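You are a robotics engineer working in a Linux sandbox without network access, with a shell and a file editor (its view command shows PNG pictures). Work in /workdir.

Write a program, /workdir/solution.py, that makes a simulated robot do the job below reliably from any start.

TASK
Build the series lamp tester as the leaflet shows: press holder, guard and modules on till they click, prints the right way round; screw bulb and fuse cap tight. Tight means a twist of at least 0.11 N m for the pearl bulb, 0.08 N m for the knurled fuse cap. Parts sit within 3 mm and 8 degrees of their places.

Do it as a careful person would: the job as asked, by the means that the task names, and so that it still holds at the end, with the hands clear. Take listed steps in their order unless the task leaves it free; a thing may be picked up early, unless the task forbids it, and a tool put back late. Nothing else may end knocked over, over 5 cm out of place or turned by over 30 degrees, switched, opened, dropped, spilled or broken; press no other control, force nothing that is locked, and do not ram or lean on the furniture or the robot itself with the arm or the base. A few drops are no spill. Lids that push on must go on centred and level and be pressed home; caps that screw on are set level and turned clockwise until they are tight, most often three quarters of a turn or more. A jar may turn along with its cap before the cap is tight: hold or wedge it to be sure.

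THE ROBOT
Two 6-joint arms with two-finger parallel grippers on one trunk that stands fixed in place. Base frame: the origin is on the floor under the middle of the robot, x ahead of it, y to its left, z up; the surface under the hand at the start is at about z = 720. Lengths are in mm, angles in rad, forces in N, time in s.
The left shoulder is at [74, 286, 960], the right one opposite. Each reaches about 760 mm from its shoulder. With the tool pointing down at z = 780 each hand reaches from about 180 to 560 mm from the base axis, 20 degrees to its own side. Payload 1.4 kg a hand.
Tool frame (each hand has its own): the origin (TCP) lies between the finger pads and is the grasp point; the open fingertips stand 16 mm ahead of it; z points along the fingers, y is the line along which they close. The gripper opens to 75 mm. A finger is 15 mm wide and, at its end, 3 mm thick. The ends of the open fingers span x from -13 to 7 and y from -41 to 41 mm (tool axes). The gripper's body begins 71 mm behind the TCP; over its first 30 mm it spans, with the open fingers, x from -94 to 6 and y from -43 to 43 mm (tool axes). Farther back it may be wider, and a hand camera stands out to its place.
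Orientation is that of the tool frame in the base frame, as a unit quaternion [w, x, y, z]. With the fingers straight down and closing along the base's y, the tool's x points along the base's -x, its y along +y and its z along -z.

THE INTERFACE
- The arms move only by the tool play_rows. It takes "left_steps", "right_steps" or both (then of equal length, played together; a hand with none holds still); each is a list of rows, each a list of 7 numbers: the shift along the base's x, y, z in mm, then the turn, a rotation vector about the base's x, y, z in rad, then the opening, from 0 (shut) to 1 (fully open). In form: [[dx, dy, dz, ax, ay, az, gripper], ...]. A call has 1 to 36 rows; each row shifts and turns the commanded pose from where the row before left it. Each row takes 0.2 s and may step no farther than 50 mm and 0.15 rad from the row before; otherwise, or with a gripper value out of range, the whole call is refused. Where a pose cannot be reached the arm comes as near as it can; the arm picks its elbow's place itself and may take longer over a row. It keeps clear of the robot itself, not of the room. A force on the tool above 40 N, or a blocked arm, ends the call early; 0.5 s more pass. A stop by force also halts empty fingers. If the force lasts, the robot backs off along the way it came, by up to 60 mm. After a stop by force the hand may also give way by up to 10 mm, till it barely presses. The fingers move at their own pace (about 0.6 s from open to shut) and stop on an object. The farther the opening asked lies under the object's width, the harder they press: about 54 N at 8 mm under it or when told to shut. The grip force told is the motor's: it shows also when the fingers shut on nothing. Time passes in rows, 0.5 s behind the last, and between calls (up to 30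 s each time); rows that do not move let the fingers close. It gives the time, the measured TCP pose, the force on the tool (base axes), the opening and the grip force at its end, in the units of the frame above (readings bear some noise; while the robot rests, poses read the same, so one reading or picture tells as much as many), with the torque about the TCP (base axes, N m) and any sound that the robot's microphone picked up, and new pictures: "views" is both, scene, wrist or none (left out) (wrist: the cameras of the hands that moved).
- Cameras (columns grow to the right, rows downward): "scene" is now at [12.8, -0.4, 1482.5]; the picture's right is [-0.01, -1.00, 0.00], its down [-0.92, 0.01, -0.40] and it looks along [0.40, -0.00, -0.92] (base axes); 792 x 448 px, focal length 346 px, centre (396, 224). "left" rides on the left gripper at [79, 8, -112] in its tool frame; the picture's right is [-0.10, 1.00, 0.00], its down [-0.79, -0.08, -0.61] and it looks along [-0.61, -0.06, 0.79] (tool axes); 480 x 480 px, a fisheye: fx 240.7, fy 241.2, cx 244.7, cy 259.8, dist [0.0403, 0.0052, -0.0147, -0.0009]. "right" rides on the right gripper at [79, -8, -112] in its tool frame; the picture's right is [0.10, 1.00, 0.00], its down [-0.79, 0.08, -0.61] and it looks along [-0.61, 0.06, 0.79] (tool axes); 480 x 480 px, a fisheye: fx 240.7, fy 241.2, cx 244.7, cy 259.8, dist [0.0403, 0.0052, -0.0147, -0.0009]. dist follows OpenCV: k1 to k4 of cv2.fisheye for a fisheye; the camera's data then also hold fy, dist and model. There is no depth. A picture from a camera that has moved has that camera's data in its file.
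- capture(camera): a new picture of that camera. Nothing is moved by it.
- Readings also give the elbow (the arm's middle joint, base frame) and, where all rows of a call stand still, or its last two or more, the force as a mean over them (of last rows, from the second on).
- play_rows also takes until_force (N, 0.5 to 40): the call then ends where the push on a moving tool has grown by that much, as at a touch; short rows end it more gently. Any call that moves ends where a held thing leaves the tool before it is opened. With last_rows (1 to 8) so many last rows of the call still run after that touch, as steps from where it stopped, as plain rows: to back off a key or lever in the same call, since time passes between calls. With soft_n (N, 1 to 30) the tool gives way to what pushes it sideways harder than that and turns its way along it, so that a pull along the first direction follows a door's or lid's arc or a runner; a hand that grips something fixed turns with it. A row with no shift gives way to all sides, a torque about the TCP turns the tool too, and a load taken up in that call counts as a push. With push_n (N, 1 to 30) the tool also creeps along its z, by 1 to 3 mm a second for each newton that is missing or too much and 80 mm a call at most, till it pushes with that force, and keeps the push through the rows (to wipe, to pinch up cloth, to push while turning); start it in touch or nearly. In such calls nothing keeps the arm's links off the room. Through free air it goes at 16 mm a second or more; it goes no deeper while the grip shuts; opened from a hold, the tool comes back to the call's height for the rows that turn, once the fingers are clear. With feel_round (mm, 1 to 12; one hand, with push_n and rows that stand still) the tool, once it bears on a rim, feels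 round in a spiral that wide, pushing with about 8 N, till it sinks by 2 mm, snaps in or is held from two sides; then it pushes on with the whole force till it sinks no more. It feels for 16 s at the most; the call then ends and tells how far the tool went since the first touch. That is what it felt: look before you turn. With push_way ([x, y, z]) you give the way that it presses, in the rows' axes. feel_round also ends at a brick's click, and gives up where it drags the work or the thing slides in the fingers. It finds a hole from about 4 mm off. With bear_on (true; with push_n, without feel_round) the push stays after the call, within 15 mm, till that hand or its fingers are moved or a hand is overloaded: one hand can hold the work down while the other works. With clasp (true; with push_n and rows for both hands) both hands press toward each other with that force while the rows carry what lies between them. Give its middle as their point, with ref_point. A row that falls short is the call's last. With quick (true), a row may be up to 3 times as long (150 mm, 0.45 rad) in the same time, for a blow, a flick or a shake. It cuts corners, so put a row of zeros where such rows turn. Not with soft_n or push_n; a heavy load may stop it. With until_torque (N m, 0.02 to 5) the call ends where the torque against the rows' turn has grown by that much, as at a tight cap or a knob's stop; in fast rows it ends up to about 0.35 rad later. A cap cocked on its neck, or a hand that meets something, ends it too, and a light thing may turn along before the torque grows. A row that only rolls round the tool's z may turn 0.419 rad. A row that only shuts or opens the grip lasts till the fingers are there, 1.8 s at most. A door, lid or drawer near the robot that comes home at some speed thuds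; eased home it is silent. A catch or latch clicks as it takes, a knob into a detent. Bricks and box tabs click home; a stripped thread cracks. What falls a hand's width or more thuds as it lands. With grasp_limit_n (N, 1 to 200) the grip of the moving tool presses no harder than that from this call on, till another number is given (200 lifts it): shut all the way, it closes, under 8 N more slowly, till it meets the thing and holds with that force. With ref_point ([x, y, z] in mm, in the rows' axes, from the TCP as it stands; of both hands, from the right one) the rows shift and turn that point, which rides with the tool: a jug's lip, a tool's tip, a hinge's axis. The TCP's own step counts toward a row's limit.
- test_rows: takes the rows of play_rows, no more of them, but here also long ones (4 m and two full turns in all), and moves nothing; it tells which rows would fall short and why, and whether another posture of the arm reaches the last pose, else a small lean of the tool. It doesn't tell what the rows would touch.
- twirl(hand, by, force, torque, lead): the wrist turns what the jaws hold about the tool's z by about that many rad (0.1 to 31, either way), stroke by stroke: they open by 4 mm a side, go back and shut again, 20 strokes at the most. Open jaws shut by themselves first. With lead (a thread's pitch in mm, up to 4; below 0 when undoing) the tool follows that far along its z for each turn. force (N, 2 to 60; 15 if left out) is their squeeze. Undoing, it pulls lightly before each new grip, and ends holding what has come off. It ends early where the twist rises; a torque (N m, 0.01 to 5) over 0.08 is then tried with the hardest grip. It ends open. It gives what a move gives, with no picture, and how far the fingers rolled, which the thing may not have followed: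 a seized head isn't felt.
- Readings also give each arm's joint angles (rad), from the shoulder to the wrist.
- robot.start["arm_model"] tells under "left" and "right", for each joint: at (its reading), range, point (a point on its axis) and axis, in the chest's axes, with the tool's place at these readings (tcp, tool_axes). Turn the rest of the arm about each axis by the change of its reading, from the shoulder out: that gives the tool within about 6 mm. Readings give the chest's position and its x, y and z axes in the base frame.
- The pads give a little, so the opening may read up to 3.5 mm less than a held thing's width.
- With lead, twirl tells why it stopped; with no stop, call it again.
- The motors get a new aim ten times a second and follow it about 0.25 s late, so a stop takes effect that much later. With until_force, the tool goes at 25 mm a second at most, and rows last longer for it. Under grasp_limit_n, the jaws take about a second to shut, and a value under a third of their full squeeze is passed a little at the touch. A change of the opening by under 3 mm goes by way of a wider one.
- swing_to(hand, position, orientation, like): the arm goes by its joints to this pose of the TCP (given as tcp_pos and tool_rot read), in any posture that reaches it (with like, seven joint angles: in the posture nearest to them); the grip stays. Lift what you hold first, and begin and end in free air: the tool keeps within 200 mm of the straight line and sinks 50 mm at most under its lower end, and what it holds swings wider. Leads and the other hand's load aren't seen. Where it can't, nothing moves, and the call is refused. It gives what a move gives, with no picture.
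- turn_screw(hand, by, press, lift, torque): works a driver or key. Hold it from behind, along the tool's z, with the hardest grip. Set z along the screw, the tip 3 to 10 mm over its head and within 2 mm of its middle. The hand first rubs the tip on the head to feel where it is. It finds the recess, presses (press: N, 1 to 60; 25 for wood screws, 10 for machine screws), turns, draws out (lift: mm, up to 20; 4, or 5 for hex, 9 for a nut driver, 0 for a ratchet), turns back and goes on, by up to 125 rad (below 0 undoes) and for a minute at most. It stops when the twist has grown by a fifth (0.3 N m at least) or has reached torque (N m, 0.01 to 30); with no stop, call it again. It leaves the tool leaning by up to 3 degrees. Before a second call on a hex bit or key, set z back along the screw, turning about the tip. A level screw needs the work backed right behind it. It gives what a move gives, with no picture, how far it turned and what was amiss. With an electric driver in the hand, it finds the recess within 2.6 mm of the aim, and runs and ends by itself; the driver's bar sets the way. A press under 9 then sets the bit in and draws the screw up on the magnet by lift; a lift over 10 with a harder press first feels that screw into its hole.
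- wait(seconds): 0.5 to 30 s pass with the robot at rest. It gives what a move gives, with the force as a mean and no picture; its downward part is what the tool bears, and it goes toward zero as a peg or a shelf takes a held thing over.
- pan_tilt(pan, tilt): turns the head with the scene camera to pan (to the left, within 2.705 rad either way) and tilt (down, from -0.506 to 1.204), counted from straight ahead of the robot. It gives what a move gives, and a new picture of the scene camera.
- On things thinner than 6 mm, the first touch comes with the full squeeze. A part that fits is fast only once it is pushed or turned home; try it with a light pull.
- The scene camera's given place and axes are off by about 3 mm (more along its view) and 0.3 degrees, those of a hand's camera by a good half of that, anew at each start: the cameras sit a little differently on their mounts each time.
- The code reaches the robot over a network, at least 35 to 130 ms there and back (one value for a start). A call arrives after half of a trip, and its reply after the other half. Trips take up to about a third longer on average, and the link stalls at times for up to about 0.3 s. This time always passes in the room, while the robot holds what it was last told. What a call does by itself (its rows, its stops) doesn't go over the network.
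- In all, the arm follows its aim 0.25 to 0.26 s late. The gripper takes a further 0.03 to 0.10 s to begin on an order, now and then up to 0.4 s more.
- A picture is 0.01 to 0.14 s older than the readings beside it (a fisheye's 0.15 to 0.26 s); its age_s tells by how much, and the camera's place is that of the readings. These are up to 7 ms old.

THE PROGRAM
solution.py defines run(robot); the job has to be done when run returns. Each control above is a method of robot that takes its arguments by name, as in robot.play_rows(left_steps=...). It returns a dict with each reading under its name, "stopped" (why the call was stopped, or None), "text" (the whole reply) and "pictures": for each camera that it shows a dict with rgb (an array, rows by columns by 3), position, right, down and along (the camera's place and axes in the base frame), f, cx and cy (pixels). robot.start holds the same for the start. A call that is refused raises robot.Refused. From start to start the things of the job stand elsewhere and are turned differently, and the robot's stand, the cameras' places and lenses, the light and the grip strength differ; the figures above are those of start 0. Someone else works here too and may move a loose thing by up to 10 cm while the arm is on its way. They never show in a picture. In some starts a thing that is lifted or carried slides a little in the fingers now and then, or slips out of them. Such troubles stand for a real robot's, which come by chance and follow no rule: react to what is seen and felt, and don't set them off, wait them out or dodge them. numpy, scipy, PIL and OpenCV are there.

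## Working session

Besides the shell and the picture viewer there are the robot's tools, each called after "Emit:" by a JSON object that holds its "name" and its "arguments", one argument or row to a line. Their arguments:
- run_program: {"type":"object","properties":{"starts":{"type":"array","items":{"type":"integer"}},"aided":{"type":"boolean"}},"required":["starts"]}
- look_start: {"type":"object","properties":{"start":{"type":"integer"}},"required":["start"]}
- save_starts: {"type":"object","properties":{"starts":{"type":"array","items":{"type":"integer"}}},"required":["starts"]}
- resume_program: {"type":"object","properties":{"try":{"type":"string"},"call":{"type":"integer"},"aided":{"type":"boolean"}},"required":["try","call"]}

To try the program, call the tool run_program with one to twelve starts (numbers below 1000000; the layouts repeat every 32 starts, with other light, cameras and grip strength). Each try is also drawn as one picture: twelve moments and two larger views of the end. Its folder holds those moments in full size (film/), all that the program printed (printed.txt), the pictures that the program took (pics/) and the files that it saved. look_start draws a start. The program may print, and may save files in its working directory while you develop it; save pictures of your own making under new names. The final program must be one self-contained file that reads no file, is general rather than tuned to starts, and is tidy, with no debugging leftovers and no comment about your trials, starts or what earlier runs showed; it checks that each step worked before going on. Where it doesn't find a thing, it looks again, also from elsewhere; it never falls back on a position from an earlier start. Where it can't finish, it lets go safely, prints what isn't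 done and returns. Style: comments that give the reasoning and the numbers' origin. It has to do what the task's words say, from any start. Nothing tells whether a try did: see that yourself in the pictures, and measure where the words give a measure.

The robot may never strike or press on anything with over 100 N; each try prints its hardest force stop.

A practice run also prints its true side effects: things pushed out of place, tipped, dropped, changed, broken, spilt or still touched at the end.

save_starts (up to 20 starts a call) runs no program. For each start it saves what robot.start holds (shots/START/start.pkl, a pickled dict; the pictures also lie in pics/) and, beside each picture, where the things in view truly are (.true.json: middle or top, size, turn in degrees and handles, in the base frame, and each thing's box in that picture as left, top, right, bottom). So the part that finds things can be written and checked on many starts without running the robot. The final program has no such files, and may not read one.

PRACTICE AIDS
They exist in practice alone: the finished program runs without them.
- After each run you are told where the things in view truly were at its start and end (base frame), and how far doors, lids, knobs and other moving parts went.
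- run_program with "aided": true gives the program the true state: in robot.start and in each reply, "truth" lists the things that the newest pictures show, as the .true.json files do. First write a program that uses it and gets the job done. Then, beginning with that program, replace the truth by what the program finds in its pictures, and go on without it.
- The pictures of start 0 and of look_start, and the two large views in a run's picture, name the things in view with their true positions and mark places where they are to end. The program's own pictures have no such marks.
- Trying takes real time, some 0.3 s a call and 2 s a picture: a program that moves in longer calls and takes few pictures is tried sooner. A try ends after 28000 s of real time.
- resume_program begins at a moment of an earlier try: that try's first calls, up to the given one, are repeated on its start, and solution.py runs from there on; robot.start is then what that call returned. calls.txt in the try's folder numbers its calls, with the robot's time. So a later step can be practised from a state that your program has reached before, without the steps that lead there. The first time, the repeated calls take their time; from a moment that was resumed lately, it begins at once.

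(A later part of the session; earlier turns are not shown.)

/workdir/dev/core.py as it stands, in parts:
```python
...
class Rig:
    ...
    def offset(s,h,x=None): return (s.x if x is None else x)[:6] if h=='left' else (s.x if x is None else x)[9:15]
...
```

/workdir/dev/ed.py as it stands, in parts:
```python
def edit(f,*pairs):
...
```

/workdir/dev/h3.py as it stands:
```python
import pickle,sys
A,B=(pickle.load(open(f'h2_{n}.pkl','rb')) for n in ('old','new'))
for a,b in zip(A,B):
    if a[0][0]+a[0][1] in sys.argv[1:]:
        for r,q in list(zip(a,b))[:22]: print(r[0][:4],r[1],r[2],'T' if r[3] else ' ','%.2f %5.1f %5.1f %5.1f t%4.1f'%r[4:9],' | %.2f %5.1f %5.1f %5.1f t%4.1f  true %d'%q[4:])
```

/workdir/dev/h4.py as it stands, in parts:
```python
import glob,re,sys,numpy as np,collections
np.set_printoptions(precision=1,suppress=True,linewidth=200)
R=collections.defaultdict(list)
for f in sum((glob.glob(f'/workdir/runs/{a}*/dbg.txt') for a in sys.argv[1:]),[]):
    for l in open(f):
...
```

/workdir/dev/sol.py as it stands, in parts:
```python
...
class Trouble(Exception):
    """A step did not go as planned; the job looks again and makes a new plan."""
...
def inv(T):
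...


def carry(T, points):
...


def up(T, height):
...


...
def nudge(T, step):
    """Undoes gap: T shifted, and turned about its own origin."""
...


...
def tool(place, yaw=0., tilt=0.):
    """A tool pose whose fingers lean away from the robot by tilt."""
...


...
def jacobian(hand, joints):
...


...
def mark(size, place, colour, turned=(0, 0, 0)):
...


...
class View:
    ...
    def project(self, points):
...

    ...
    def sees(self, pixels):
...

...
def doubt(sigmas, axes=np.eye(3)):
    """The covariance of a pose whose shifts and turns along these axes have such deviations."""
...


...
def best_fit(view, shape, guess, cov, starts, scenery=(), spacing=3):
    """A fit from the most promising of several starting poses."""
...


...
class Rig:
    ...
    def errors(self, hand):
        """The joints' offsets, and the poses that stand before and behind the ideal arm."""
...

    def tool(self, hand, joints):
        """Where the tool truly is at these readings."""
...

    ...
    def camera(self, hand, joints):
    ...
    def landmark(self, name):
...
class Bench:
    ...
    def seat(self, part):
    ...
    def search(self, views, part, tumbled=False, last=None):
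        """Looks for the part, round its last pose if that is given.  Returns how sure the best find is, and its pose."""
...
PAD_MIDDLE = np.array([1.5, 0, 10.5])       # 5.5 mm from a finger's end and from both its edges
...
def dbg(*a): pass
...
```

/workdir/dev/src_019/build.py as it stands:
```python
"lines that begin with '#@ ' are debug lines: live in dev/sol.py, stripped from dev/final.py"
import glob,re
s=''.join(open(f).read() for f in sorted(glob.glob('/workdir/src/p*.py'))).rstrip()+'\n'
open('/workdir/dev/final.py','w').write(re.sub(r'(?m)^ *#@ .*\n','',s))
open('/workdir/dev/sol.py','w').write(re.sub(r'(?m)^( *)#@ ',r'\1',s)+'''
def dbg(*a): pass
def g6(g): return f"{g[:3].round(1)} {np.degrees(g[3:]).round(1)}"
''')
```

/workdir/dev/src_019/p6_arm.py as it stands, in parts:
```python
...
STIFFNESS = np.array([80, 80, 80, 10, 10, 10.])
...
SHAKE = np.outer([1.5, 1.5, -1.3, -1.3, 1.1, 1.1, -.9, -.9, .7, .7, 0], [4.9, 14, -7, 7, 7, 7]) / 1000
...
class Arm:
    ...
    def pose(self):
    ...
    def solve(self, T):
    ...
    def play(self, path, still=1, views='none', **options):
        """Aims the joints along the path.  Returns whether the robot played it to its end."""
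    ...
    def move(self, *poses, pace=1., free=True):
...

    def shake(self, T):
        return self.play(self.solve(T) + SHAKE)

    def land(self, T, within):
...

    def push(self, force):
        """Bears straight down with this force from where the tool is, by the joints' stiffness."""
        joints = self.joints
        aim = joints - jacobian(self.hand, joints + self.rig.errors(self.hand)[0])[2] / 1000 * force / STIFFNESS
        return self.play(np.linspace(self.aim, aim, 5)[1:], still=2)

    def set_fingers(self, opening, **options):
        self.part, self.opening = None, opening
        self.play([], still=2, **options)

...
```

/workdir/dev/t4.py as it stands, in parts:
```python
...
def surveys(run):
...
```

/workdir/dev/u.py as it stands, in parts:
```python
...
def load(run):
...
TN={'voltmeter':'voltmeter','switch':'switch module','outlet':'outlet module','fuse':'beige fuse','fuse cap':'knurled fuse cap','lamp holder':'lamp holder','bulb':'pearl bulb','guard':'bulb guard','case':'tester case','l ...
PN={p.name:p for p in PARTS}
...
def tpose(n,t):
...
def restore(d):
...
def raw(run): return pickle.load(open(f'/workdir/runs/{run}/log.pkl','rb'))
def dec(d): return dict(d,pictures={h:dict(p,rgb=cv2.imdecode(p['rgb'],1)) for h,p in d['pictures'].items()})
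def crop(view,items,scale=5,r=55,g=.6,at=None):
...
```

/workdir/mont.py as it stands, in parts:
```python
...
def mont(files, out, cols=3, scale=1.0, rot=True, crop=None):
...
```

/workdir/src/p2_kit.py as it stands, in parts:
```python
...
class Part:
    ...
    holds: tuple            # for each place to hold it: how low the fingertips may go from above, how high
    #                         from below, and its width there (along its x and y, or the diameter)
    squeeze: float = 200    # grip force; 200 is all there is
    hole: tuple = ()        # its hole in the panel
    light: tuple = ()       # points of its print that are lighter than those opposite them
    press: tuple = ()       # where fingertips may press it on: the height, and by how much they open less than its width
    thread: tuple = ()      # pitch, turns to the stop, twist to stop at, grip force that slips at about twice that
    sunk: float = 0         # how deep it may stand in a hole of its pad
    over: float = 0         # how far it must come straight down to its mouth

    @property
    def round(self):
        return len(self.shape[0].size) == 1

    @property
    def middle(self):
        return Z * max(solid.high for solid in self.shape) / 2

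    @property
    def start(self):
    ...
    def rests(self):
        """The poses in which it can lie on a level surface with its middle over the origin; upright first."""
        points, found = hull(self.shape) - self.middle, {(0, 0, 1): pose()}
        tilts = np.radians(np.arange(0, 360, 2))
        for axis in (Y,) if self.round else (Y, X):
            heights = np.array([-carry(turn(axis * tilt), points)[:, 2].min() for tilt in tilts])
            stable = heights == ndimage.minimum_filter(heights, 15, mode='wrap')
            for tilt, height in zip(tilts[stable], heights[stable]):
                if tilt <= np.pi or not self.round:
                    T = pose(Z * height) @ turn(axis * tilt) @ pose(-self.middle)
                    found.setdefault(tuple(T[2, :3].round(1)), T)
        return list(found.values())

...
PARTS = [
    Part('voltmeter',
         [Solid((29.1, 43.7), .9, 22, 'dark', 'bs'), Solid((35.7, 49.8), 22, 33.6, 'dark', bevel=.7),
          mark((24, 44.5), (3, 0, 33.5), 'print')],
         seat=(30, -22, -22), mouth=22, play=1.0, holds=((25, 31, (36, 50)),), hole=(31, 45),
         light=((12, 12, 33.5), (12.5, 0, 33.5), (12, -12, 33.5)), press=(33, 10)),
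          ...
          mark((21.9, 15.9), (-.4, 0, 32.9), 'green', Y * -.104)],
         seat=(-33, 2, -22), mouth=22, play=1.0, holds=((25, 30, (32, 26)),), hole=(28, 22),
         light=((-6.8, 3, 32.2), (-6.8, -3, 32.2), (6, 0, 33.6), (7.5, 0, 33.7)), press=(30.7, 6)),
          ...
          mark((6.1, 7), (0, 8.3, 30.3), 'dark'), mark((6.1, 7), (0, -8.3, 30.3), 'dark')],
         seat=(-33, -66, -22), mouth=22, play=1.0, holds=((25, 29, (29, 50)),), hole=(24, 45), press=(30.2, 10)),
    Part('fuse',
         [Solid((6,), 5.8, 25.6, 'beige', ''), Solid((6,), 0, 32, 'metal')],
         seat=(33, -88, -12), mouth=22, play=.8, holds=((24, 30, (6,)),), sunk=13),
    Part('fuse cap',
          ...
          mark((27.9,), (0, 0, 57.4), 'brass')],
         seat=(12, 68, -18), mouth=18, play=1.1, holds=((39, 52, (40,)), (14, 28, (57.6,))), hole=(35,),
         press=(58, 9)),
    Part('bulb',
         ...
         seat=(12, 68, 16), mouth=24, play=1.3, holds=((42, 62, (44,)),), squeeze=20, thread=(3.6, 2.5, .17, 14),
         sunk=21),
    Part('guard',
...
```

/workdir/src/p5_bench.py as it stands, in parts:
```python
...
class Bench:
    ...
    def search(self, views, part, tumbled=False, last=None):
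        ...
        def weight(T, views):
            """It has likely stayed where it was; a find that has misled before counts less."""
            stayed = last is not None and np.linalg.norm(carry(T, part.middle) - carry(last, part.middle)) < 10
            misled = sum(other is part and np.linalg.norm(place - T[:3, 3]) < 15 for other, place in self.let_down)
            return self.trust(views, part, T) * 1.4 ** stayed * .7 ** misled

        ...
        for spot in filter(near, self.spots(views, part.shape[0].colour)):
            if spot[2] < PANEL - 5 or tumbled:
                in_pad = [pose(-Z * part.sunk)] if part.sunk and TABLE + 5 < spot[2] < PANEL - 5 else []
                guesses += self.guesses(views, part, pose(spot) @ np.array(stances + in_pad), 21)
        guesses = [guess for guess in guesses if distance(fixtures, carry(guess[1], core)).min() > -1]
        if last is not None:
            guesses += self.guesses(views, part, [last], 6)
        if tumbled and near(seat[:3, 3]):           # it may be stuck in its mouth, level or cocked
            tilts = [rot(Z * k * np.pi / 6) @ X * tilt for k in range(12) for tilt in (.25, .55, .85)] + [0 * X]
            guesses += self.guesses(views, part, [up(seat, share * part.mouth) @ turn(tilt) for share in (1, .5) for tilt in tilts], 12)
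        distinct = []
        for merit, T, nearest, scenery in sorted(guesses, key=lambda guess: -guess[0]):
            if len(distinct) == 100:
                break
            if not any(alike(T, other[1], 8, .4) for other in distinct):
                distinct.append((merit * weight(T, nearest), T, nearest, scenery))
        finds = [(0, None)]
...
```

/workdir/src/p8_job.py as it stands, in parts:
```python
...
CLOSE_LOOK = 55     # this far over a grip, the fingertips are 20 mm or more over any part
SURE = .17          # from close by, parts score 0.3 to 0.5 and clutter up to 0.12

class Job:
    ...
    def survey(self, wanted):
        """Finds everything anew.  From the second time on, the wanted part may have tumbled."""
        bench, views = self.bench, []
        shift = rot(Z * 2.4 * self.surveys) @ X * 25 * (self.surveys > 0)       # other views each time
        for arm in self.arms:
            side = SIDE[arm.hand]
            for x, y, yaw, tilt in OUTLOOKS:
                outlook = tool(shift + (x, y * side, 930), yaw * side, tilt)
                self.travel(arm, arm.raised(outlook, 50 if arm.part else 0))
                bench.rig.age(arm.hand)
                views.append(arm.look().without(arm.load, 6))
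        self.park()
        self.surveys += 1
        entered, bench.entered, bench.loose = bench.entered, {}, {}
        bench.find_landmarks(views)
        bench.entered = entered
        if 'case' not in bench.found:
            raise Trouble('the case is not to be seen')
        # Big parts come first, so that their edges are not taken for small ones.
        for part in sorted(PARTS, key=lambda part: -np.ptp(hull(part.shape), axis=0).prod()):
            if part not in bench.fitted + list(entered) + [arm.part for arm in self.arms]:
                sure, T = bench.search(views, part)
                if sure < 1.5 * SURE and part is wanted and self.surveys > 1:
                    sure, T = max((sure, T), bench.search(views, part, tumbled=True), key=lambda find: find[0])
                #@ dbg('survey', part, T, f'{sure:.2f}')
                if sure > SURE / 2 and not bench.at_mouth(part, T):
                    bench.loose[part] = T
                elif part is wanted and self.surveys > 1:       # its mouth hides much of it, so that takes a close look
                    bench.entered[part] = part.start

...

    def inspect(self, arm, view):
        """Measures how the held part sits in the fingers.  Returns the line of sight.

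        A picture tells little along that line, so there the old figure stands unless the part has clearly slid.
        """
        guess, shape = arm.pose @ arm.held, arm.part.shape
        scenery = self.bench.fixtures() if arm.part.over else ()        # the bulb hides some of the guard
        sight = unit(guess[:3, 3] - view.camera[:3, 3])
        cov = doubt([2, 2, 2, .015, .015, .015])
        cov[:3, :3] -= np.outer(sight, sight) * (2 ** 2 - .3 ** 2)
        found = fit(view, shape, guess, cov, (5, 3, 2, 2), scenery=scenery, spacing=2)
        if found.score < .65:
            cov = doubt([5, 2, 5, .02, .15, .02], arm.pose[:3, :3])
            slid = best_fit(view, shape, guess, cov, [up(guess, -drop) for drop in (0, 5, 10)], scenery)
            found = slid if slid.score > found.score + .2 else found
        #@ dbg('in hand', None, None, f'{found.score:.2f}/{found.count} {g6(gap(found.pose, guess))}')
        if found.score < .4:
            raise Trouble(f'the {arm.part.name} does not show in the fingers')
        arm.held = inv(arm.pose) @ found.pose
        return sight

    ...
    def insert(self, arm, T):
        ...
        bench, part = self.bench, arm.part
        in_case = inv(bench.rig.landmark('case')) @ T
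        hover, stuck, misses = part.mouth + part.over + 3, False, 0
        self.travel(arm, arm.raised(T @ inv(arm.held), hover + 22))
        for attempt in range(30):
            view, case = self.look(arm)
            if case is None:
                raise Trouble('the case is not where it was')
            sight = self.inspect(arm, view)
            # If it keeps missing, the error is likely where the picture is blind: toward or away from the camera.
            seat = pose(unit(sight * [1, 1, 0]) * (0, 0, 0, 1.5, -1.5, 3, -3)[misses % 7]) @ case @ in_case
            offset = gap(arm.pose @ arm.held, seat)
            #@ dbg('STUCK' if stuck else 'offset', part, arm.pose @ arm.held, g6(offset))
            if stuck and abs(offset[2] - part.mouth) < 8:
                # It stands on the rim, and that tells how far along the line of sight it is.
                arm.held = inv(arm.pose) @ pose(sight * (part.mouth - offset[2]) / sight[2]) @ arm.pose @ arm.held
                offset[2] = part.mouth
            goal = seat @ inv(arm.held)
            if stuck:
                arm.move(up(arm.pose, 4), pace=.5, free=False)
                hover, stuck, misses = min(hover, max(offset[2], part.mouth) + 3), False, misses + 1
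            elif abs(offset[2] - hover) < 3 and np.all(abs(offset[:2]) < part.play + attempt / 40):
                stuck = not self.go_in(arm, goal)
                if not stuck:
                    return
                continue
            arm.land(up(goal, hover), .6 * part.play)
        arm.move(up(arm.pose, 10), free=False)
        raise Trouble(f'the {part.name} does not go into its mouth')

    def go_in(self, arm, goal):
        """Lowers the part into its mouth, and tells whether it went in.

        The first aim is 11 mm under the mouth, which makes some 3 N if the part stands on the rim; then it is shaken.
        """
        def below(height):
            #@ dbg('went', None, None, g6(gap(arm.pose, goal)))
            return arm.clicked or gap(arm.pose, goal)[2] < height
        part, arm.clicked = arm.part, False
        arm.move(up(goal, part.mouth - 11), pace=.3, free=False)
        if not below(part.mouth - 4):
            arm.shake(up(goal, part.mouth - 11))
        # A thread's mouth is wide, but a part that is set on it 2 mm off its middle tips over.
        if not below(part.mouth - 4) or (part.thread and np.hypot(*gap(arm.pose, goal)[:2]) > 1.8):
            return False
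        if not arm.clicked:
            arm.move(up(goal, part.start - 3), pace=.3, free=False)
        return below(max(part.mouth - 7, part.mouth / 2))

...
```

```bash
cd /workdir/dev; export OPENBLAS_NUM_THREADS=1; cat > e2.py <<'E'
from ed import edit
edit('p2_kit.py',("seat=(12, 68, -18), mouth=18,","seat=(12, 68, -18), mouth=17,"))
edit('p6_arm.py',
("""    def shake(self, T):
        return self.play(self.solve(T) + SHAKE)
""","""    def bearing(self, joints, force):
        \"\"\"The aim that makes the arm at these joints bear straight down with this force.

        Just aiming the tool lower would also push it sideways, as the wrist is softer than the rest.
        \"\"\"
        return joints - jacobian(self.hand, joints + self.rig.errors(self.hand)[0])[2] / 1000 * force / STIFFNESS

    def shake(self, T, force=0):
        return self.play(self.bearing(self.solve(T), force) + SHAKE)
"""),
(("    def push(self","    def set_fingers"),'''    def push(self, force):
        return self.play(np.linspace(self.aim, self.bearing(self.joints, force), 5)[1:], still=2)

'''))
edit('p8_job.py',
("SURE = .17          # from close by, parts score 0.3 to 0.5 and clutter up to 0.12","SURE = .1           # from close by, parts score 0.2 to 0.7 and clutter up to 0.07"),
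("""                if sure < 1.5 * SURE and part is wanted and self.surveys > 1:
                    sure, T = max((sure, T), bench.search(views, part, tumbled=True), key=lambda find: find[0])
""","""                if part is wanted and self.surveys > 1:         # of two poses that look alike, upright is likelier
                    sure, T = max((1.15 * sure, T), bench.search(views, part, tumbled=True), key=lambda find: find[0])
"""),
("if sure > SURE / 2 and","if sure > .6 * SURE and"),
("    def inspect(self, arm, view):","    def inspect(self, arm, view, touched=False):"),
("""        cov = doubt([2, 2, 2, .015, .015, .015])
        cov[:3, :3] -= np.outer(sight, sight) * (2 ** 2 - .3 ** 2)
""","""        # A push on its foot swings it about the line between the pads.
        swing = np.r_[np.cross(arm.pose[:3, 1], guess[:3, 3] - carry(arm.pose, PAD_MIDDLE)), arm.pose[:3, 1]]
        cov = doubt([2, 2, 2, .012, .012, .015]) + np.outer(swing, swing) * (.04 if touched else .01) ** 2
        cov[:3, :3] -= np.outer(sight, sight) * (2 ** 2 - .3 ** 2)
"""),
("""            cov = doubt([5, 2, 5, .02, .15, .02], arm.pose[:3, :3])
            slid = best_fit(view, shape, guess, cov, [up(guess, -drop) for drop in (0, 5, 10)], scenery)
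""","""            cov = doubt([4, 1, 4, .015, .015, .015], arm.pose[:3, :3]) + np.outer(swing, swing) * .15 ** 2
            starts = [up(nudge(guess, swing * angle), -drop) for drop in (0, 5, 10) for angle in (-.15, 0, .15)]
            slid = best_fit(view, shape, guess, cov, starts, scenery)
"""),
("sight = self.inspect(arm, view)\n            # If","sight = self.inspect(arm, view, stuck)\n            # If"),
("(0, 0, 0, 1.5, -1.5, 3, -3)[misses % 7])","(0, 0, 1.5, -1.5, 3, -3)[misses])"),
("if stuck and abs(offset[2] - part.mouth) < 8:","if stuck and abs(offset[2] - part.mouth) < 6 and np.linalg.norm(offset[3:5]) < .05:"),
("""            if stuck:
                arm.move(up(arm.pose, 4), pace=.5, free=False)
                hover, stuck, misses = min(hover, max(offset[2], part.mouth) + 3), False, misses + 1
""","""            if stuck:
                arm.push(0)
                arm.move(up(arm.pose, 10), pace=.5, free=False)
                hover, stuck, misses = min(hover, max(offset[2], part.mouth) + 3), False, misses + 1
                if misses == 6:
                    break
"""),
("        arm.move(up(arm.pose, 10), free=False)\n        raise Trouble(f'the {part.name} does not go","        raise Trouble(f'the {part.name} does not go"),
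("""        \"\"\"Lowers the part into its mouth, and tells whether it went in.

        The first aim is 11 mm under the mouth, which makes some 3 N if the part stands on the rim; then it is shaken.
        \"\"\"
""","""        \"\"\"Lowers the part into its mouth, and tells whether it went in.  On the rim it is shaken under a light push.\"\"\"
"""),
("""        arm.move(up(goal, part.mouth - 11), pace=.3, free=False)
        if not below(part.mouth - 4):
            arm.shake(up(goal, part.mouth - 11))
""","""        arm.move(up(goal, part.mouth - 9), pace=.3, free=False)
        for force in (2.5, 4):
            if not below(part.mouth - 4):
                arm.shake(up(goal, part.mouth), force)
"""),
)
E
python3 e2.py && python3 ../src/build.py; cat > t7.py <<'E'
from u import *
import t4
ims=[]
def show(b,vs,p,tr,sure,T,tag):
    C=b.rig.landmark('case')@inv(tpose('case',tr['tester case'])); t=tr[TN[p.name]]
    print(tag,round(sure,2),'err',(carry(T,p.middle)-carry(C,t['centre'])).round(),'tilt',np.degrees(np.arccos(T[2,2])).round(),t['tilt'])
    v=min(vs,key=lambda v:np.linalg.norm(v.camera[:3,3]-T[:3,3])+999*(not v.sees(v.project(T[:3,3]))))
    ims.append(crop(v,[(p.shape,T)],scale=3,r=60,at=carry(T,p.middle)))
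for run,ks,n in (('018_start59',(187,269),'fuse cap'),('019_start69',(147,167),'bulb'),('019_start85',(55,),'fuse')):
    log=raw(run); p=PN[n]
    for k in ks:
        b,v=restore(dec(dict(log[k],rig=log[k+1]['rig']))); tr={t['name']:t for d in log[:k+1] for t in d.get('truth') or []}
        show(b,[v],p,tr,*b.search([v],p,True,b.seat(p)),(run,k))
for run,n in (('019_start85','fuse'),('019_start69','bulb'),('018_start59','fuse cap')):
    for k,b,vs,tr in t4.surveys(run)[-3:]:
        t0=time.time(); show(b,vs,PN[n],tr,*b.search(vs,PN[n],True),(run,k,round(time.time()-t0)))
mont(ims,'/workdir/v/a.png',5)
E
time timeout 570 python3 t7.py
```

```text
('018_start59', 187) 0.35 err [-2. -3.  2.] tilt 31.0 15
('018_start59', 269) 0.47 err [2. 1. 0.] tilt 49.0 15
('019_start69', 147) 0.21 err [ 1.  1. -4.] tilt 49.0 47
('019_start69', 167) 0.21 err [ 1.  1. -5.] tilt 48.0 47
('019_start85', 55) 0.36 err [-0.  1.  0.] tilt 180.0 0
('019_start85', 53, 8) 0.23 err [1. 5. 1.] tilt 180.0 0
('019_start85', 74, 7) 0.33 err [ 1.  1. -1.] tilt 0.0 0
('019_start85', 97, 7) 0.33 err [2. 0. 0.] tilt 180.0 0
('019_start69', 145, 10) 0.38 err [ 0.  5. -1.] tilt 32.0 47
('019_start69', 165, 11) 0.28 err [-4.  4.  0.] tilt 32.0 47
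('019_start69', 186, 11) 0.33 err [0. 6. 0.] tilt 32.0 47
('018_start59', 289, 6) 0.29 err [ 1. -1.  1.] tilt 31.0 15
('018_start59', 311, 6) 0.3 err [ 1. -0.  1.] tilt 31.0 15
('018_start59', 333, 6) 0.26 err [ 3. -1. -1.] tilt 49.0 15
real	1m26.183s
user	1m25.786s
sys	0m0.700s
```

View /workdir/v/a.png

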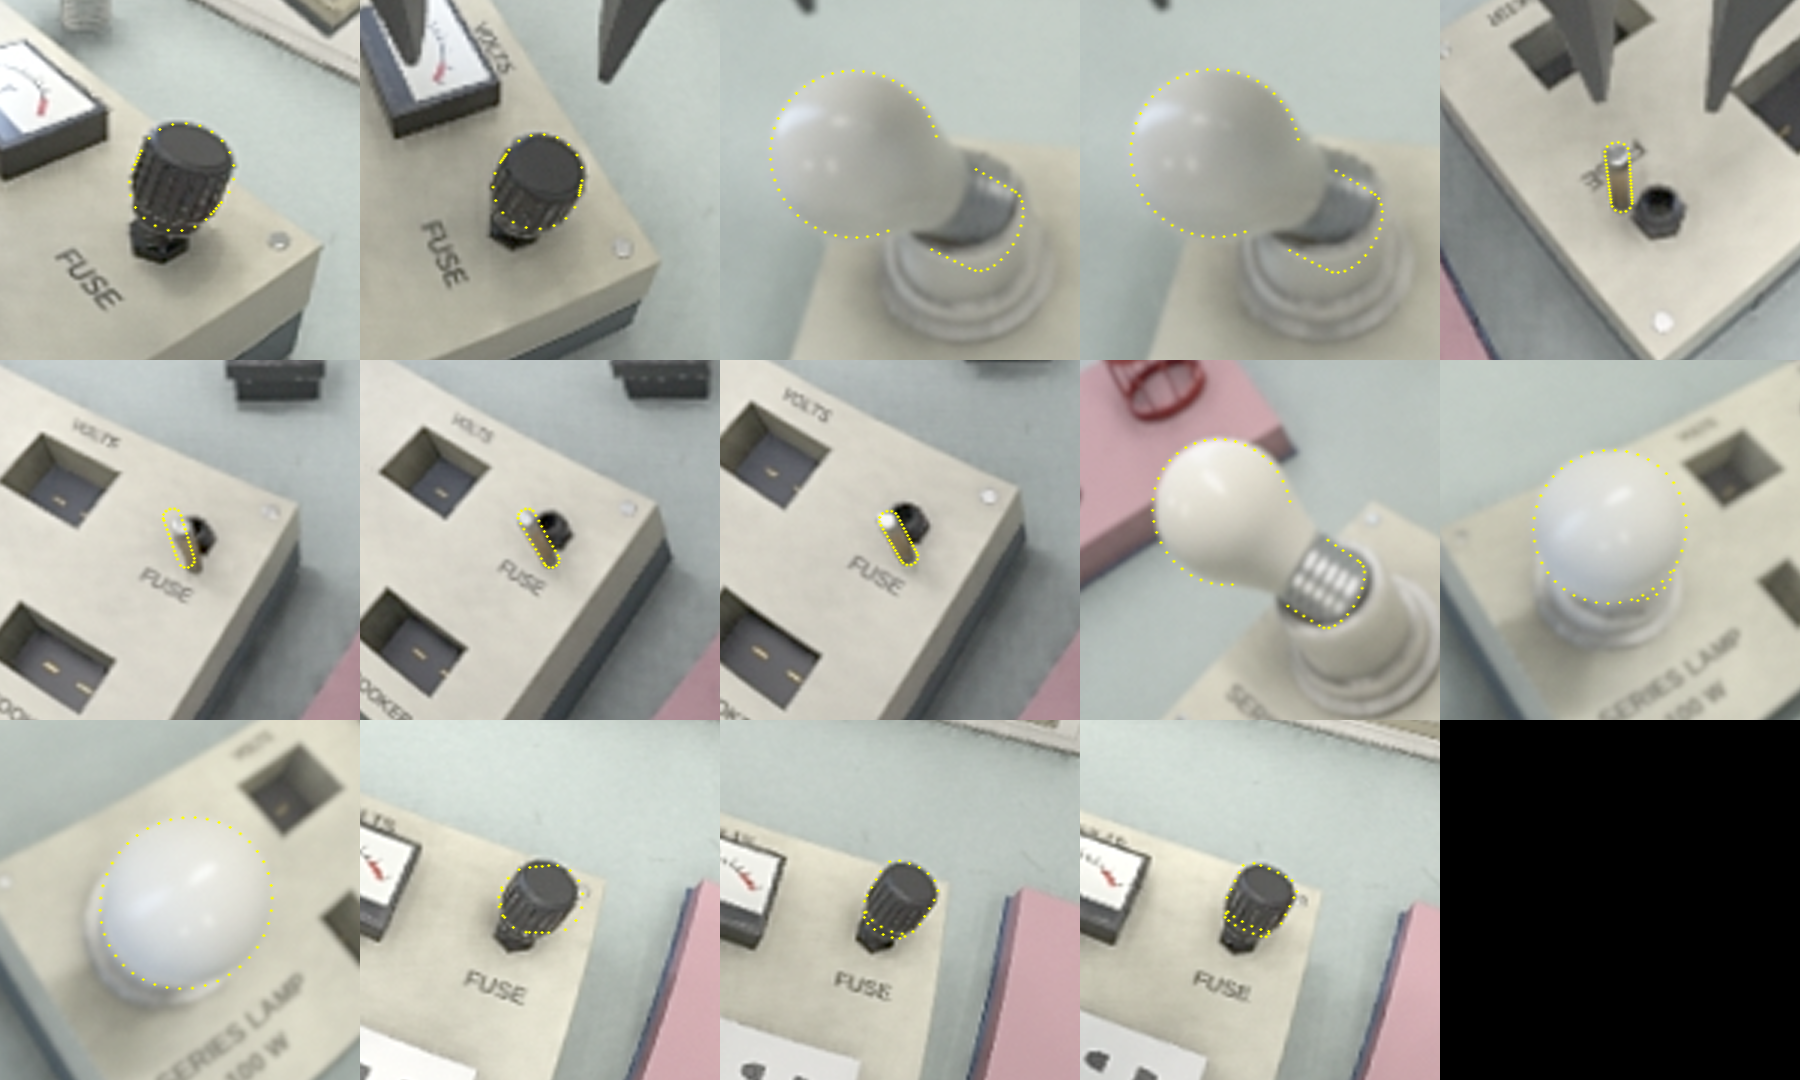

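```bash
cd /workdir/dev; export OPENBLAS_NUM_THREADS=1; cat > n7.py <<'E'
from u import *
D=pickle.load(open('close.pkl','rb')); S=pickle.load(open('hand.pkl','rb')); ims=[]; seen=set(); p=PN['fuse cap']
M=[mark((18,),(0,0,21.5),'dark')]
for d in D:
    if d['want']!=p.name or d['run'] in seen: continue
    seen.add(d['run']); b,v=restore(dec(d)); sure,T=b.search([v],p,False,b.loose[p]); ims.append(crop(v,[(M,T)][:len(ims)%2],scale=6,r=25,g=.5,at=carry(T,p.middle)))
for s in S:
    if s['n']==p.name:
        sh=s['shots'][0]; b,v=restore(dec(sh['d'])); T=b.rig.tool(v.hand,v.joints)@sh['old']; ims.append(crop(v,[(M,T)][:len(ims)%2],scale=5,r=30,g=.5,at=carry(T,p.middle)))
mont(ims,'/workdir/v/a.png',5)
E
python3 n7.py
```

```text
(no output)
```

View /workdir/v/a.png

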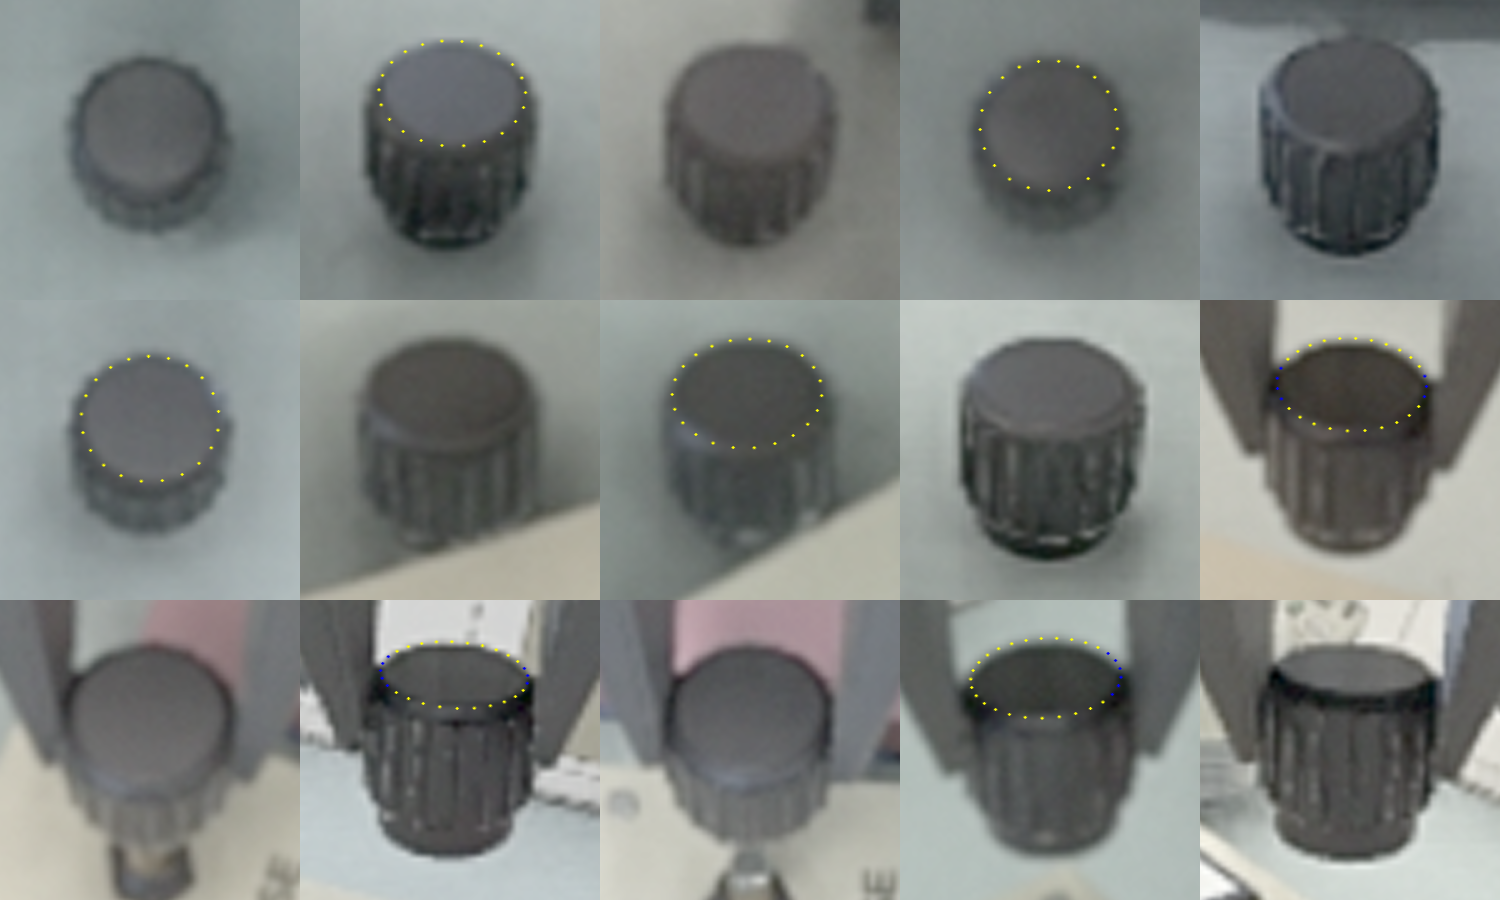

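```bash
cd /workdir/dev; export OPENBLAS_NUM_THREADS=1; cat > e2.py <<'E'
from ed import edit
edit('p2_kit.py',
("""    over: float = 0         # how far it must come straight down to its mouth
""","""    over: float = 0         # how far it must come straight down to its mouth
    cocks: tuple = (.25,)   # tilts at which it may come to rest in its mouth
    ends_alike: bool = False
"""),
("if tilt <= np.pi or not self.round:","if not self.round or tilt <= np.pi / (1 + self.ends_alike):"),
("holds=((24, 30, (6,)),), sunk=13),","holds=((24, 30, (6,)),), sunk=13, ends_alike=True),"),
("         sunk=21),","         sunk=21, cocks=(.25, .55, .85)),"),
("hole=(31, 45),","hole=(31, 45), cocks=(.25, .5),"),
("hole=(28, 22),","hole=(28, 22), cocks=(.25, .5),"),
("hole=(24, 45), press","hole=(24, 45), cocks=(.25, .5),\n         press"),
("         press=(58, 9)),","         press=(58, 9), cocks=(.25, .45)),"),
)
edit('p5_bench.py',
("for tilt in (.25, .55, .85)]","for tilt in part.cocks]"),
('''"""It has likely stayed where it was; a find that has misled before counts less."""''','''"""It has likely stayed upright and where it was; a find that has misled before counts less."""'''),
("* 1.4 ** stayed * .7 ** misled","* (.87 + .13 * T[2, 2]) * 1.4 ** stayed * .7 ** misled"))
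edit('p8_job.py',
(("                sure, T = bench.search(views, part)\n","                #@ dbg('survey'"),"""                sure, T = bench.search(views, part, tumbled=part is wanted and self.surveys > 1)
"""))
E
python3 e2.py; cd ..; ./go.sh ""; cd dev; python3 -c "
from u import *
for p in PARTS: print(p.name,[T[2,:3].round(1).tolist() for T in p.rests])"
```

```text
voltmeter [[0.0, 0.0, 1.0], [-1.0, 0.0, 0.1], [-0.0, 0.0, -1.0], [1.0, 0.0, 0.1], [0.0, 1.0, 0.1], [0.0, -1.0, 0.1]]
switch [[0.0, 0.0, 1.0], [-1.0, 0.0, 0.1], [0.1, 0.0, -1.0], [1.0, 0.0, 0.1], [0.0, 1.0, 0.1], [0.0, 0.0, -1.0], [0.0, -1.0, 0.1]]
outlet [[0.0, 0.0, 1.0], [-1.0, 0.0, 0.1], [-0.0, 0.0, -1.0], [1.0, 0.0, 0.1], [0.0, 1.0, 0.1], [0.0, -1.0, 0.1]]
fuse [[0.0, 0.0, 1.0], [-1.0, 0.0, 0.0]]
fuse cap [[0.0, 0.0, 1.0], [-1.0, 0.0, 0.0], [-0.0, 0.0, -1.0]]
lamp holder [[0.0, 0.0, 1.0], [-0.8, 0.0, 0.5], [-1.0, 0.0, -0.2], [-0.0, 0.0, -1.0]]
bulb [[0.0, 0.0, 1.0], [-1.0, 0.0, 0.2]]
guard [[0.0, 0.0, 1.0], [-1.0, 0.0, 0.0], [-0.0, 0.0, -1.0]]
```

Emit:
{"name": "run_program", "arguments": {
  "starts": [96,105,107,109,110,111,115,123],
  "aided": true
}}

```text
start 96: the program ran to its end; ended at 901 s after 355 calls; force stops 0; side effects: none; picture: runs/020_start96/film.png
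truly, at the start (base frame, mm): voltmeter middle [668.0, -50.0, 737.0], turned 41.0 degrees; switch module middle [572.0, -214.0, 754.0], turned -93.0 degrees; outlet module middle [478.0, -294.0, 751.0], turned -93.0 degrees; knurled fuse cap middle [437.0, -143.0, 731.0], turned 81.0 degrees; lamp holder middle [423.0, 413.0, 773.0], turned -97.0 degrees; pearl bulb middle [459.0, 196.0, 757.0], turned -4.0 degrees; bulb guard middle [508.0, 363.0, 794.0], turned -97.0 degrees; module pad middle [525.0, -256.0, 728.0], turned -93.0 degrees; tester case middle [515.0, 0.0, 750.0], turned -90.0 degrees
truly, at the end (base frame, mm): voltmeter middle [545.0, -22.0, 765.0], turned -90.0 degrees; switch module middle [482.0, 2.0, 766.0], turned -90.0 degrees; outlet module middle [482.0, -66.0, 764.0], turned -90.0 degrees; knurled fuse cap middle [548.0, -88.0, 785.0], turned 59.0 degrees; lamp holder middle [527.0, 68.0, 781.0], turned -77.0 degrees; pearl bulb middle [527.0, 68.0, 823.0], turned -137.0 degrees; bulb guard middle [527.0, 68.0, 826.0], turned 144.0 degrees; lamp parts pad middle [463.0, 368.0, 732.0], turned -97.0 degrees; module pad middle [524.0, -256.0, 728.0], turned -93.0 degrees
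fitted 8

start 105: the program ran to its end; ended at 1393 s after 556 calls; force stops 0; side effects: none; picture: runs/020_start105/film.png
truly, at the start (base frame, mm): voltmeter middle [659.0, -484.0, 753.0], turned -100.0 degrees; switch module middle [669.0, -404.0, 754.0], turned -100.0 degrees; outlet module middle [565.0, -472.0, 751.0], turned -100.0 degrees; knurled fuse cap middle [465.0, -342.0, 731.0], turned -28.0 degrees; lamp holder middle [464.0, 194.0, 773.0], turned -78.0 degrees; pearl bulb middle [382.0, -142.0, 757.0], turned 79.0 degrees; bulb guard middle [561.0, 174.0, 794.0], turned -78.0 degrees; lamp parts pad middle [517.0, 165.0, 732.0], turned -78.0 degrees; module pad middle [616.0, -440.0, 728.0], turned -100.0 degrees; tester case middle [615.0, -200.0, 750.0], turned -90.0 degrees
truly, at the end (base frame, mm): voltmeter middle [645.0, -222.0, 765.0], turned -90.0 degrees; switch module middle [582.0, -198.0, 766.0], turned -90.0 degrees; outlet module middle [582.0, -266.0, 764.0], turned -91.0 degrees; knurled fuse cap middle [648.0, -288.0, 785.0], turned 32.0 degrees; pearl bulb middle [627.0, -132.0, 823.0], turned 78.0 degrees; bulb guard middle [627.0, -132.0, 826.0], turned -78.0 degrees; module pad middle [616.0, -440.0, 728.0], turned -100.0 degrees; lamp parts pad middle [517.0, 165.0, 732.0], turned -78.0 degrees; tester case middle [615.0, -200.0, 750.0], turned -90.0 degrees
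fitted 8

start 107: the program ran to its end; ended at 1125 s after 446 calls; force stops 0; side effects: none; picture: runs/020_start107/film.png
truly, at the start (base frame, mm): voltmeter middle [414.0, -238.0, 737.0], turned 18.0 degrees; switch module middle [600.0, -184.0, 754.0], turned -90.0 degrees; outlet module middle [510.0, -270.0, 751.0], turned -90.0 degrees; knurled fuse cap middle [458.0, 55.0, 731.0], turned -134.0 degrees; lamp holder middle [531.0, 386.0, 773.0], turned -91.0 degrees; pearl bulb middle [424.0, 352.0, 757.0], turned -167.0 degrees; bulb guard middle [621.0, 345.0, 794.0], turned -91.0 degrees; tester case middle [565.0, 0.0, 750.0], turned -90.0 degrees; lamp parts pad middle [576.0, 345.0, 732.0], turned -91.0 degrees; module pad middle [555.0, -230.0, 728.0], turned -90.0 degrees
truly, at the end (base frame, mm): voltmeter middle [595.0, -22.0, 765.0], turned -90.0 degrees; switch module middle [532.0, 2.0, 766.0], turned -90.0 degrees; outlet module middle [532.0, -66.0, 764.0], turned -90.0 degrees; knurled fuse cap middle [598.0, -88.0, 785.0], turned 151.0 degrees; lamp holder middle [577.0, 68.0, 781.0], turned -57.0 degrees; pearl bulb middle [577.0, 68.0, 823.0], turned 167.0 degrees; bulb guard middle [577.0, 68.0, 826.0], turned 179.0 degrees; lamp parts pad middle [576.0, 345.0, 732.0], turned -91.0 degrees; module pad middle [555.0, -230.0, 728.0], turned -90.0 degrees
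fitted 8

start 109: the program ran to its end; ended at 1230 s after 477 calls; force stops 0; side effects: none; picture: runs/020_start109/film.png
truly, at the start (base frame, mm): beige fuse middle [471.0, -276.0, 739.0], turned -96.0 degrees; voltmeter middle [643.0, -130.0, 737.0], turned 93.0 degrees; switch module middle [573.0, -291.0, 754.0], turned -96.0 degrees; outlet module middle [475.0, -367.0, 751.0], turned -96.0 degrees; knurled fuse cap middle [378.0, -248.0, 731.0], turned -19.0 degrees; lamp holder middle [477.0, 253.0, 773.0], turned -73.0 degrees; pearl bulb middle [645.0, -47.0, 757.0], turned -175.0 degrees; bulb guard middle [574.0, 242.0, 794.0], turned -73.0 degrees; lamp parts pad middle [531.0, 228.0, 732.0], turned -73.0 degrees; module pad middle [524.0, -331.0, 728.0], turned -96.0 degrees; tester case middle [515.0, -100.0, 750.0], turned -90.0 degrees
truly, at the end (base frame, mm): voltmeter middle [545.0, -122.0, 765.0], turned -90.0 degrees; switch module middle [482.0, -98.0, 766.0], turned -90.0 degrees; outlet module middle [482.0, -166.0, 763.0], turned -90.0 degrees; knurled fuse cap middle [548.0, -188.0, 785.0], turned 39.0 degrees; lamp holder middle [527.0, -32.0, 781.0], turned -134.0 degrees; pearl bulb middle [527.0, -32.0, 823.0], turned 7.0 degrees; bulb guard middle [527.0, -32.0, 826.0], turned -56.0 degrees; module pad middle [524.0, -331.0, 728.0], turned -96.0 degrees; lamp parts pad middle [531.0, 228.0, 732.0], turned -73.0 degrees; tester case middle [515.0, -100.0, 750.0], turned -90.0 degrees
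fitted 8

start 110: the program ran to its end; ended at 1046 s after 423 calls; force stops 0; side effects: none; picture: runs/020_start110/film.png
truly, at the start (base frame, mm): beige fuse middle [385.0, -183.0, 739.0], turned -93.0 degrees; voltmeter middle [327.0, -81.0, 737.0], turned 69.0 degrees; switch module middle [487.0, -193.0, 754.0], turned -93.0 degrees; outlet module middle [393.0, -273.0, 751.0], turned -93.0 degrees; knurled fuse cap middle [578.0, 36.0, 731.0], turned 86.0 degrees; lamp holder middle [324.0, 439.0, 773.0], turned -94.0 degrees; pearl bulb middle [340.0, 210.0, 757.0], turned 160.0 degrees; bulb guard middle [411.0, 393.0, 794.0], turned -94.0 degrees; tester case middle [465.0, 0.0, 750.0], turned -90.0 degrees; module pad middle [440.0, -236.0, 728.0], turned -93.0 degrees; lamp parts pad middle [366.0, 396.0, 732.0], turned -94.0 degrees
truly, at the end (base frame, mm): voltmeter middle [495.0, -22.0, 765.0], turned -90.0 degrees; switch module middle [432.0, 2.0, 766.0], turned -90.0 degrees; outlet module middle [432.0, -66.0, 763.0], turned -90.0 degrees; knurled fuse cap middle [498.0, -88.0, 785.0], turned 88.0 degrees; lamp holder middle [477.0, 68.0, 781.0], turned -64.0 degrees; pearl bulb middle [477.0, 68.0, 823.0], turned 45.0 degrees; bulb guard middle [477.0, 68.0, 826.0], turned 116.0 degrees; lamp parts pad middle [366.0, 396.0, 732.0], turned -94.0 degrees; module pad middle [440.0, -236.0, 728.0], turned -93.0 degrees
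fitted 8

start 111: the program ran to its end; ended at 1595 s after 657 calls; force stops 0; side effects: none; picture: runs/020_start111/film.png
truly, at the start (base frame, mm): voltmeter middle [439.0, -119.0, 737.0], turned 48.0 degrees; switch module middle [632.0, -273.0, 754.0], turned -104.0 degrees; outlet module middle [524.0, -334.0, 751.0], turned -104.0 degrees; knurled fuse cap middle [455.0, 43.0, 731.0], turned -94.0 degrees; lamp holder middle [533.0, 374.0, 773.0], turned -93.0 degrees; pearl bulb middle [428.0, 290.0, 757.0], turned 12.0 degrees; bulb guard middle [621.0, 329.0, 794.0], turned -93.0 degrees; module pad middle [577.0, -306.0, 728.0], turned -104.0 degrees; tester case middle [565.0, -50.0, 750.0], turned -90.0 degrees; lamp parts pad middle [576.0, 332.0, 732.0], turned -93.0 degrees
truly, at the end (base frame, mm): voltmeter middle [595.0, -72.0, 765.0], turned -90.0 degrees; switch module middle [532.0, -48.0, 766.0], turned -90.0 degrees; outlet module middle [532.0, -116.0, 764.0], turned -90.0 degrees; knurled fuse cap middle [598.0, -138.0, 785.0], turned -140.0 degrees; lamp holder middle [577.0, 18.0, 781.0], turned -67.0 degrees; pearl bulb middle [577.0, 18.0, 823.0], turned 105.0 degrees; bulb guard middle [577.0, 18.0, 826.0], turned -170.0 degrees; lamp parts pad middle [576.0, 332.0, 732.0], turned -93.0 degrees; module pad middle [577.0, -306.0, 728.0], turned -103.0 degrees
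fitted 8

start 115: the program ran to its end; ended at 2366 s after 1076 calls; force stops 0; side effects: none; picture: runs/020_start115/film.png
truly, at the start (base frame, mm): voltmeter middle [317.0, -114.0, 737.0], turned 81.0 degrees; switch module middle [533.0, -177.0, 754.0], turned -112.0 degrees; outlet module middle [418.0, -222.0, 751.0], turned -112.0 degrees; knurled fuse cap middle [570.0, 98.0, 731.0], turned 36.0 degrees; lamp holder middle [410.0, 457.0, 773.0], turned -84.0 degrees; pearl bulb middle [436.0, 284.0, 757.0], turned -120.0 degrees; bulb guard middle [503.0, 426.0, 794.0], turned -84.0 degrees; module pad middle [475.0, -202.0, 728.0], turned -112.0 degrees; tester case middle [465.0, 50.0, 750.0], turned -90.0 degrees; lamp parts pad middle [458.0, 421.0, 732.0], turned -84.0 degrees
truly, at the end (base frame, mm): voltmeter middle [495.0, 28.0, 765.0], turned -89.0 degrees; switch module middle [432.0, 52.0, 766.0], turned -90.0 degrees; outlet module middle [432.0, -16.0, 764.0], turned -89.0 degrees; knurled fuse cap middle [317.0, -296.0, 731.0], turned 89.0 degrees; lamp holder middle [410.0, 457.0, 773.0], turned -84.0 degrees; pearl bulb middle [436.0, 284.0, 757.0], turned -120.0 degrees; bulb guard middle [503.0, 426.0, 794.0], turned -84.0 degrees; lamp parts pad middle [458.0, 421.0, 732.0], turned -84.0 degrees; module pad middle [474.0, -202.0, 728.0], turned -112.0 degrees; tester case middle [465.0, 50.0, 750.0], turned -90.0 degrees
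fitted 4

start 123: the program ran to its end; ended at 1090 s after 436 calls; force stops 0; side effects: none; picture: runs/020_start123/film.png
truly, at the start (base frame, mm): beige fuse middle [464.0, -280.0, 739.0], turned -96.0 degrees; voltmeter middle [367.0, -241.0, 737.0], turned 5.0 degrees; switch module middle [566.0, -296.0, 754.0], turned -96.0 degrees; outlet module middle [467.0, -371.0, 751.0], turned -96.0 degrees; knurled fuse cap middle [664.0, -136.0, 731.0], turned 113.0 degrees; lamp holder middle [411.0, 315.0, 773.0], turned -106.0 degrees; pearl bulb middle [645.0, -11.0, 757.0], turned 63.0 degrees; bulb guard middle [486.0, 251.0, 794.0], turned -106.0 degrees; lamp parts pad middle [443.0, 264.0, 732.0], turned -106.0 degrees; module pad middle [516.0, -336.0, 728.0], turned -96.0 degrees; tester case middle [515.0, -100.0, 750.0], turned -90.0 degrees
truly, at the end (base frame, mm): voltmeter middle [545.0, -122.0, 765.0], turned -90.0 degrees; switch module middle [482.0, -98.0, 767.0], turned -90.0 degrees; outlet module middle [482.0, -166.0, 764.0], turned -90.0 degrees; knurled fuse cap middle [548.0, -188.0, 785.0], turned 124.0 degrees; lamp holder middle [527.0, -32.0, 781.0], turned -150.0 degrees; pearl bulb middle [527.0, -32.0, 823.0], turned -116.0 degrees; bulb guard middle [527.0, -32.0, 826.0], turned -76.0 degrees; lamp parts pad middle [443.0, 264.0, 732.0], turned -106.0 degrees; module pad middle [516.0, -336.0, 728.0], turned -96.0 degrees; tester case middle [515.0, -100.0, 750.0], turned -90.0 degrees
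fitted 8
```

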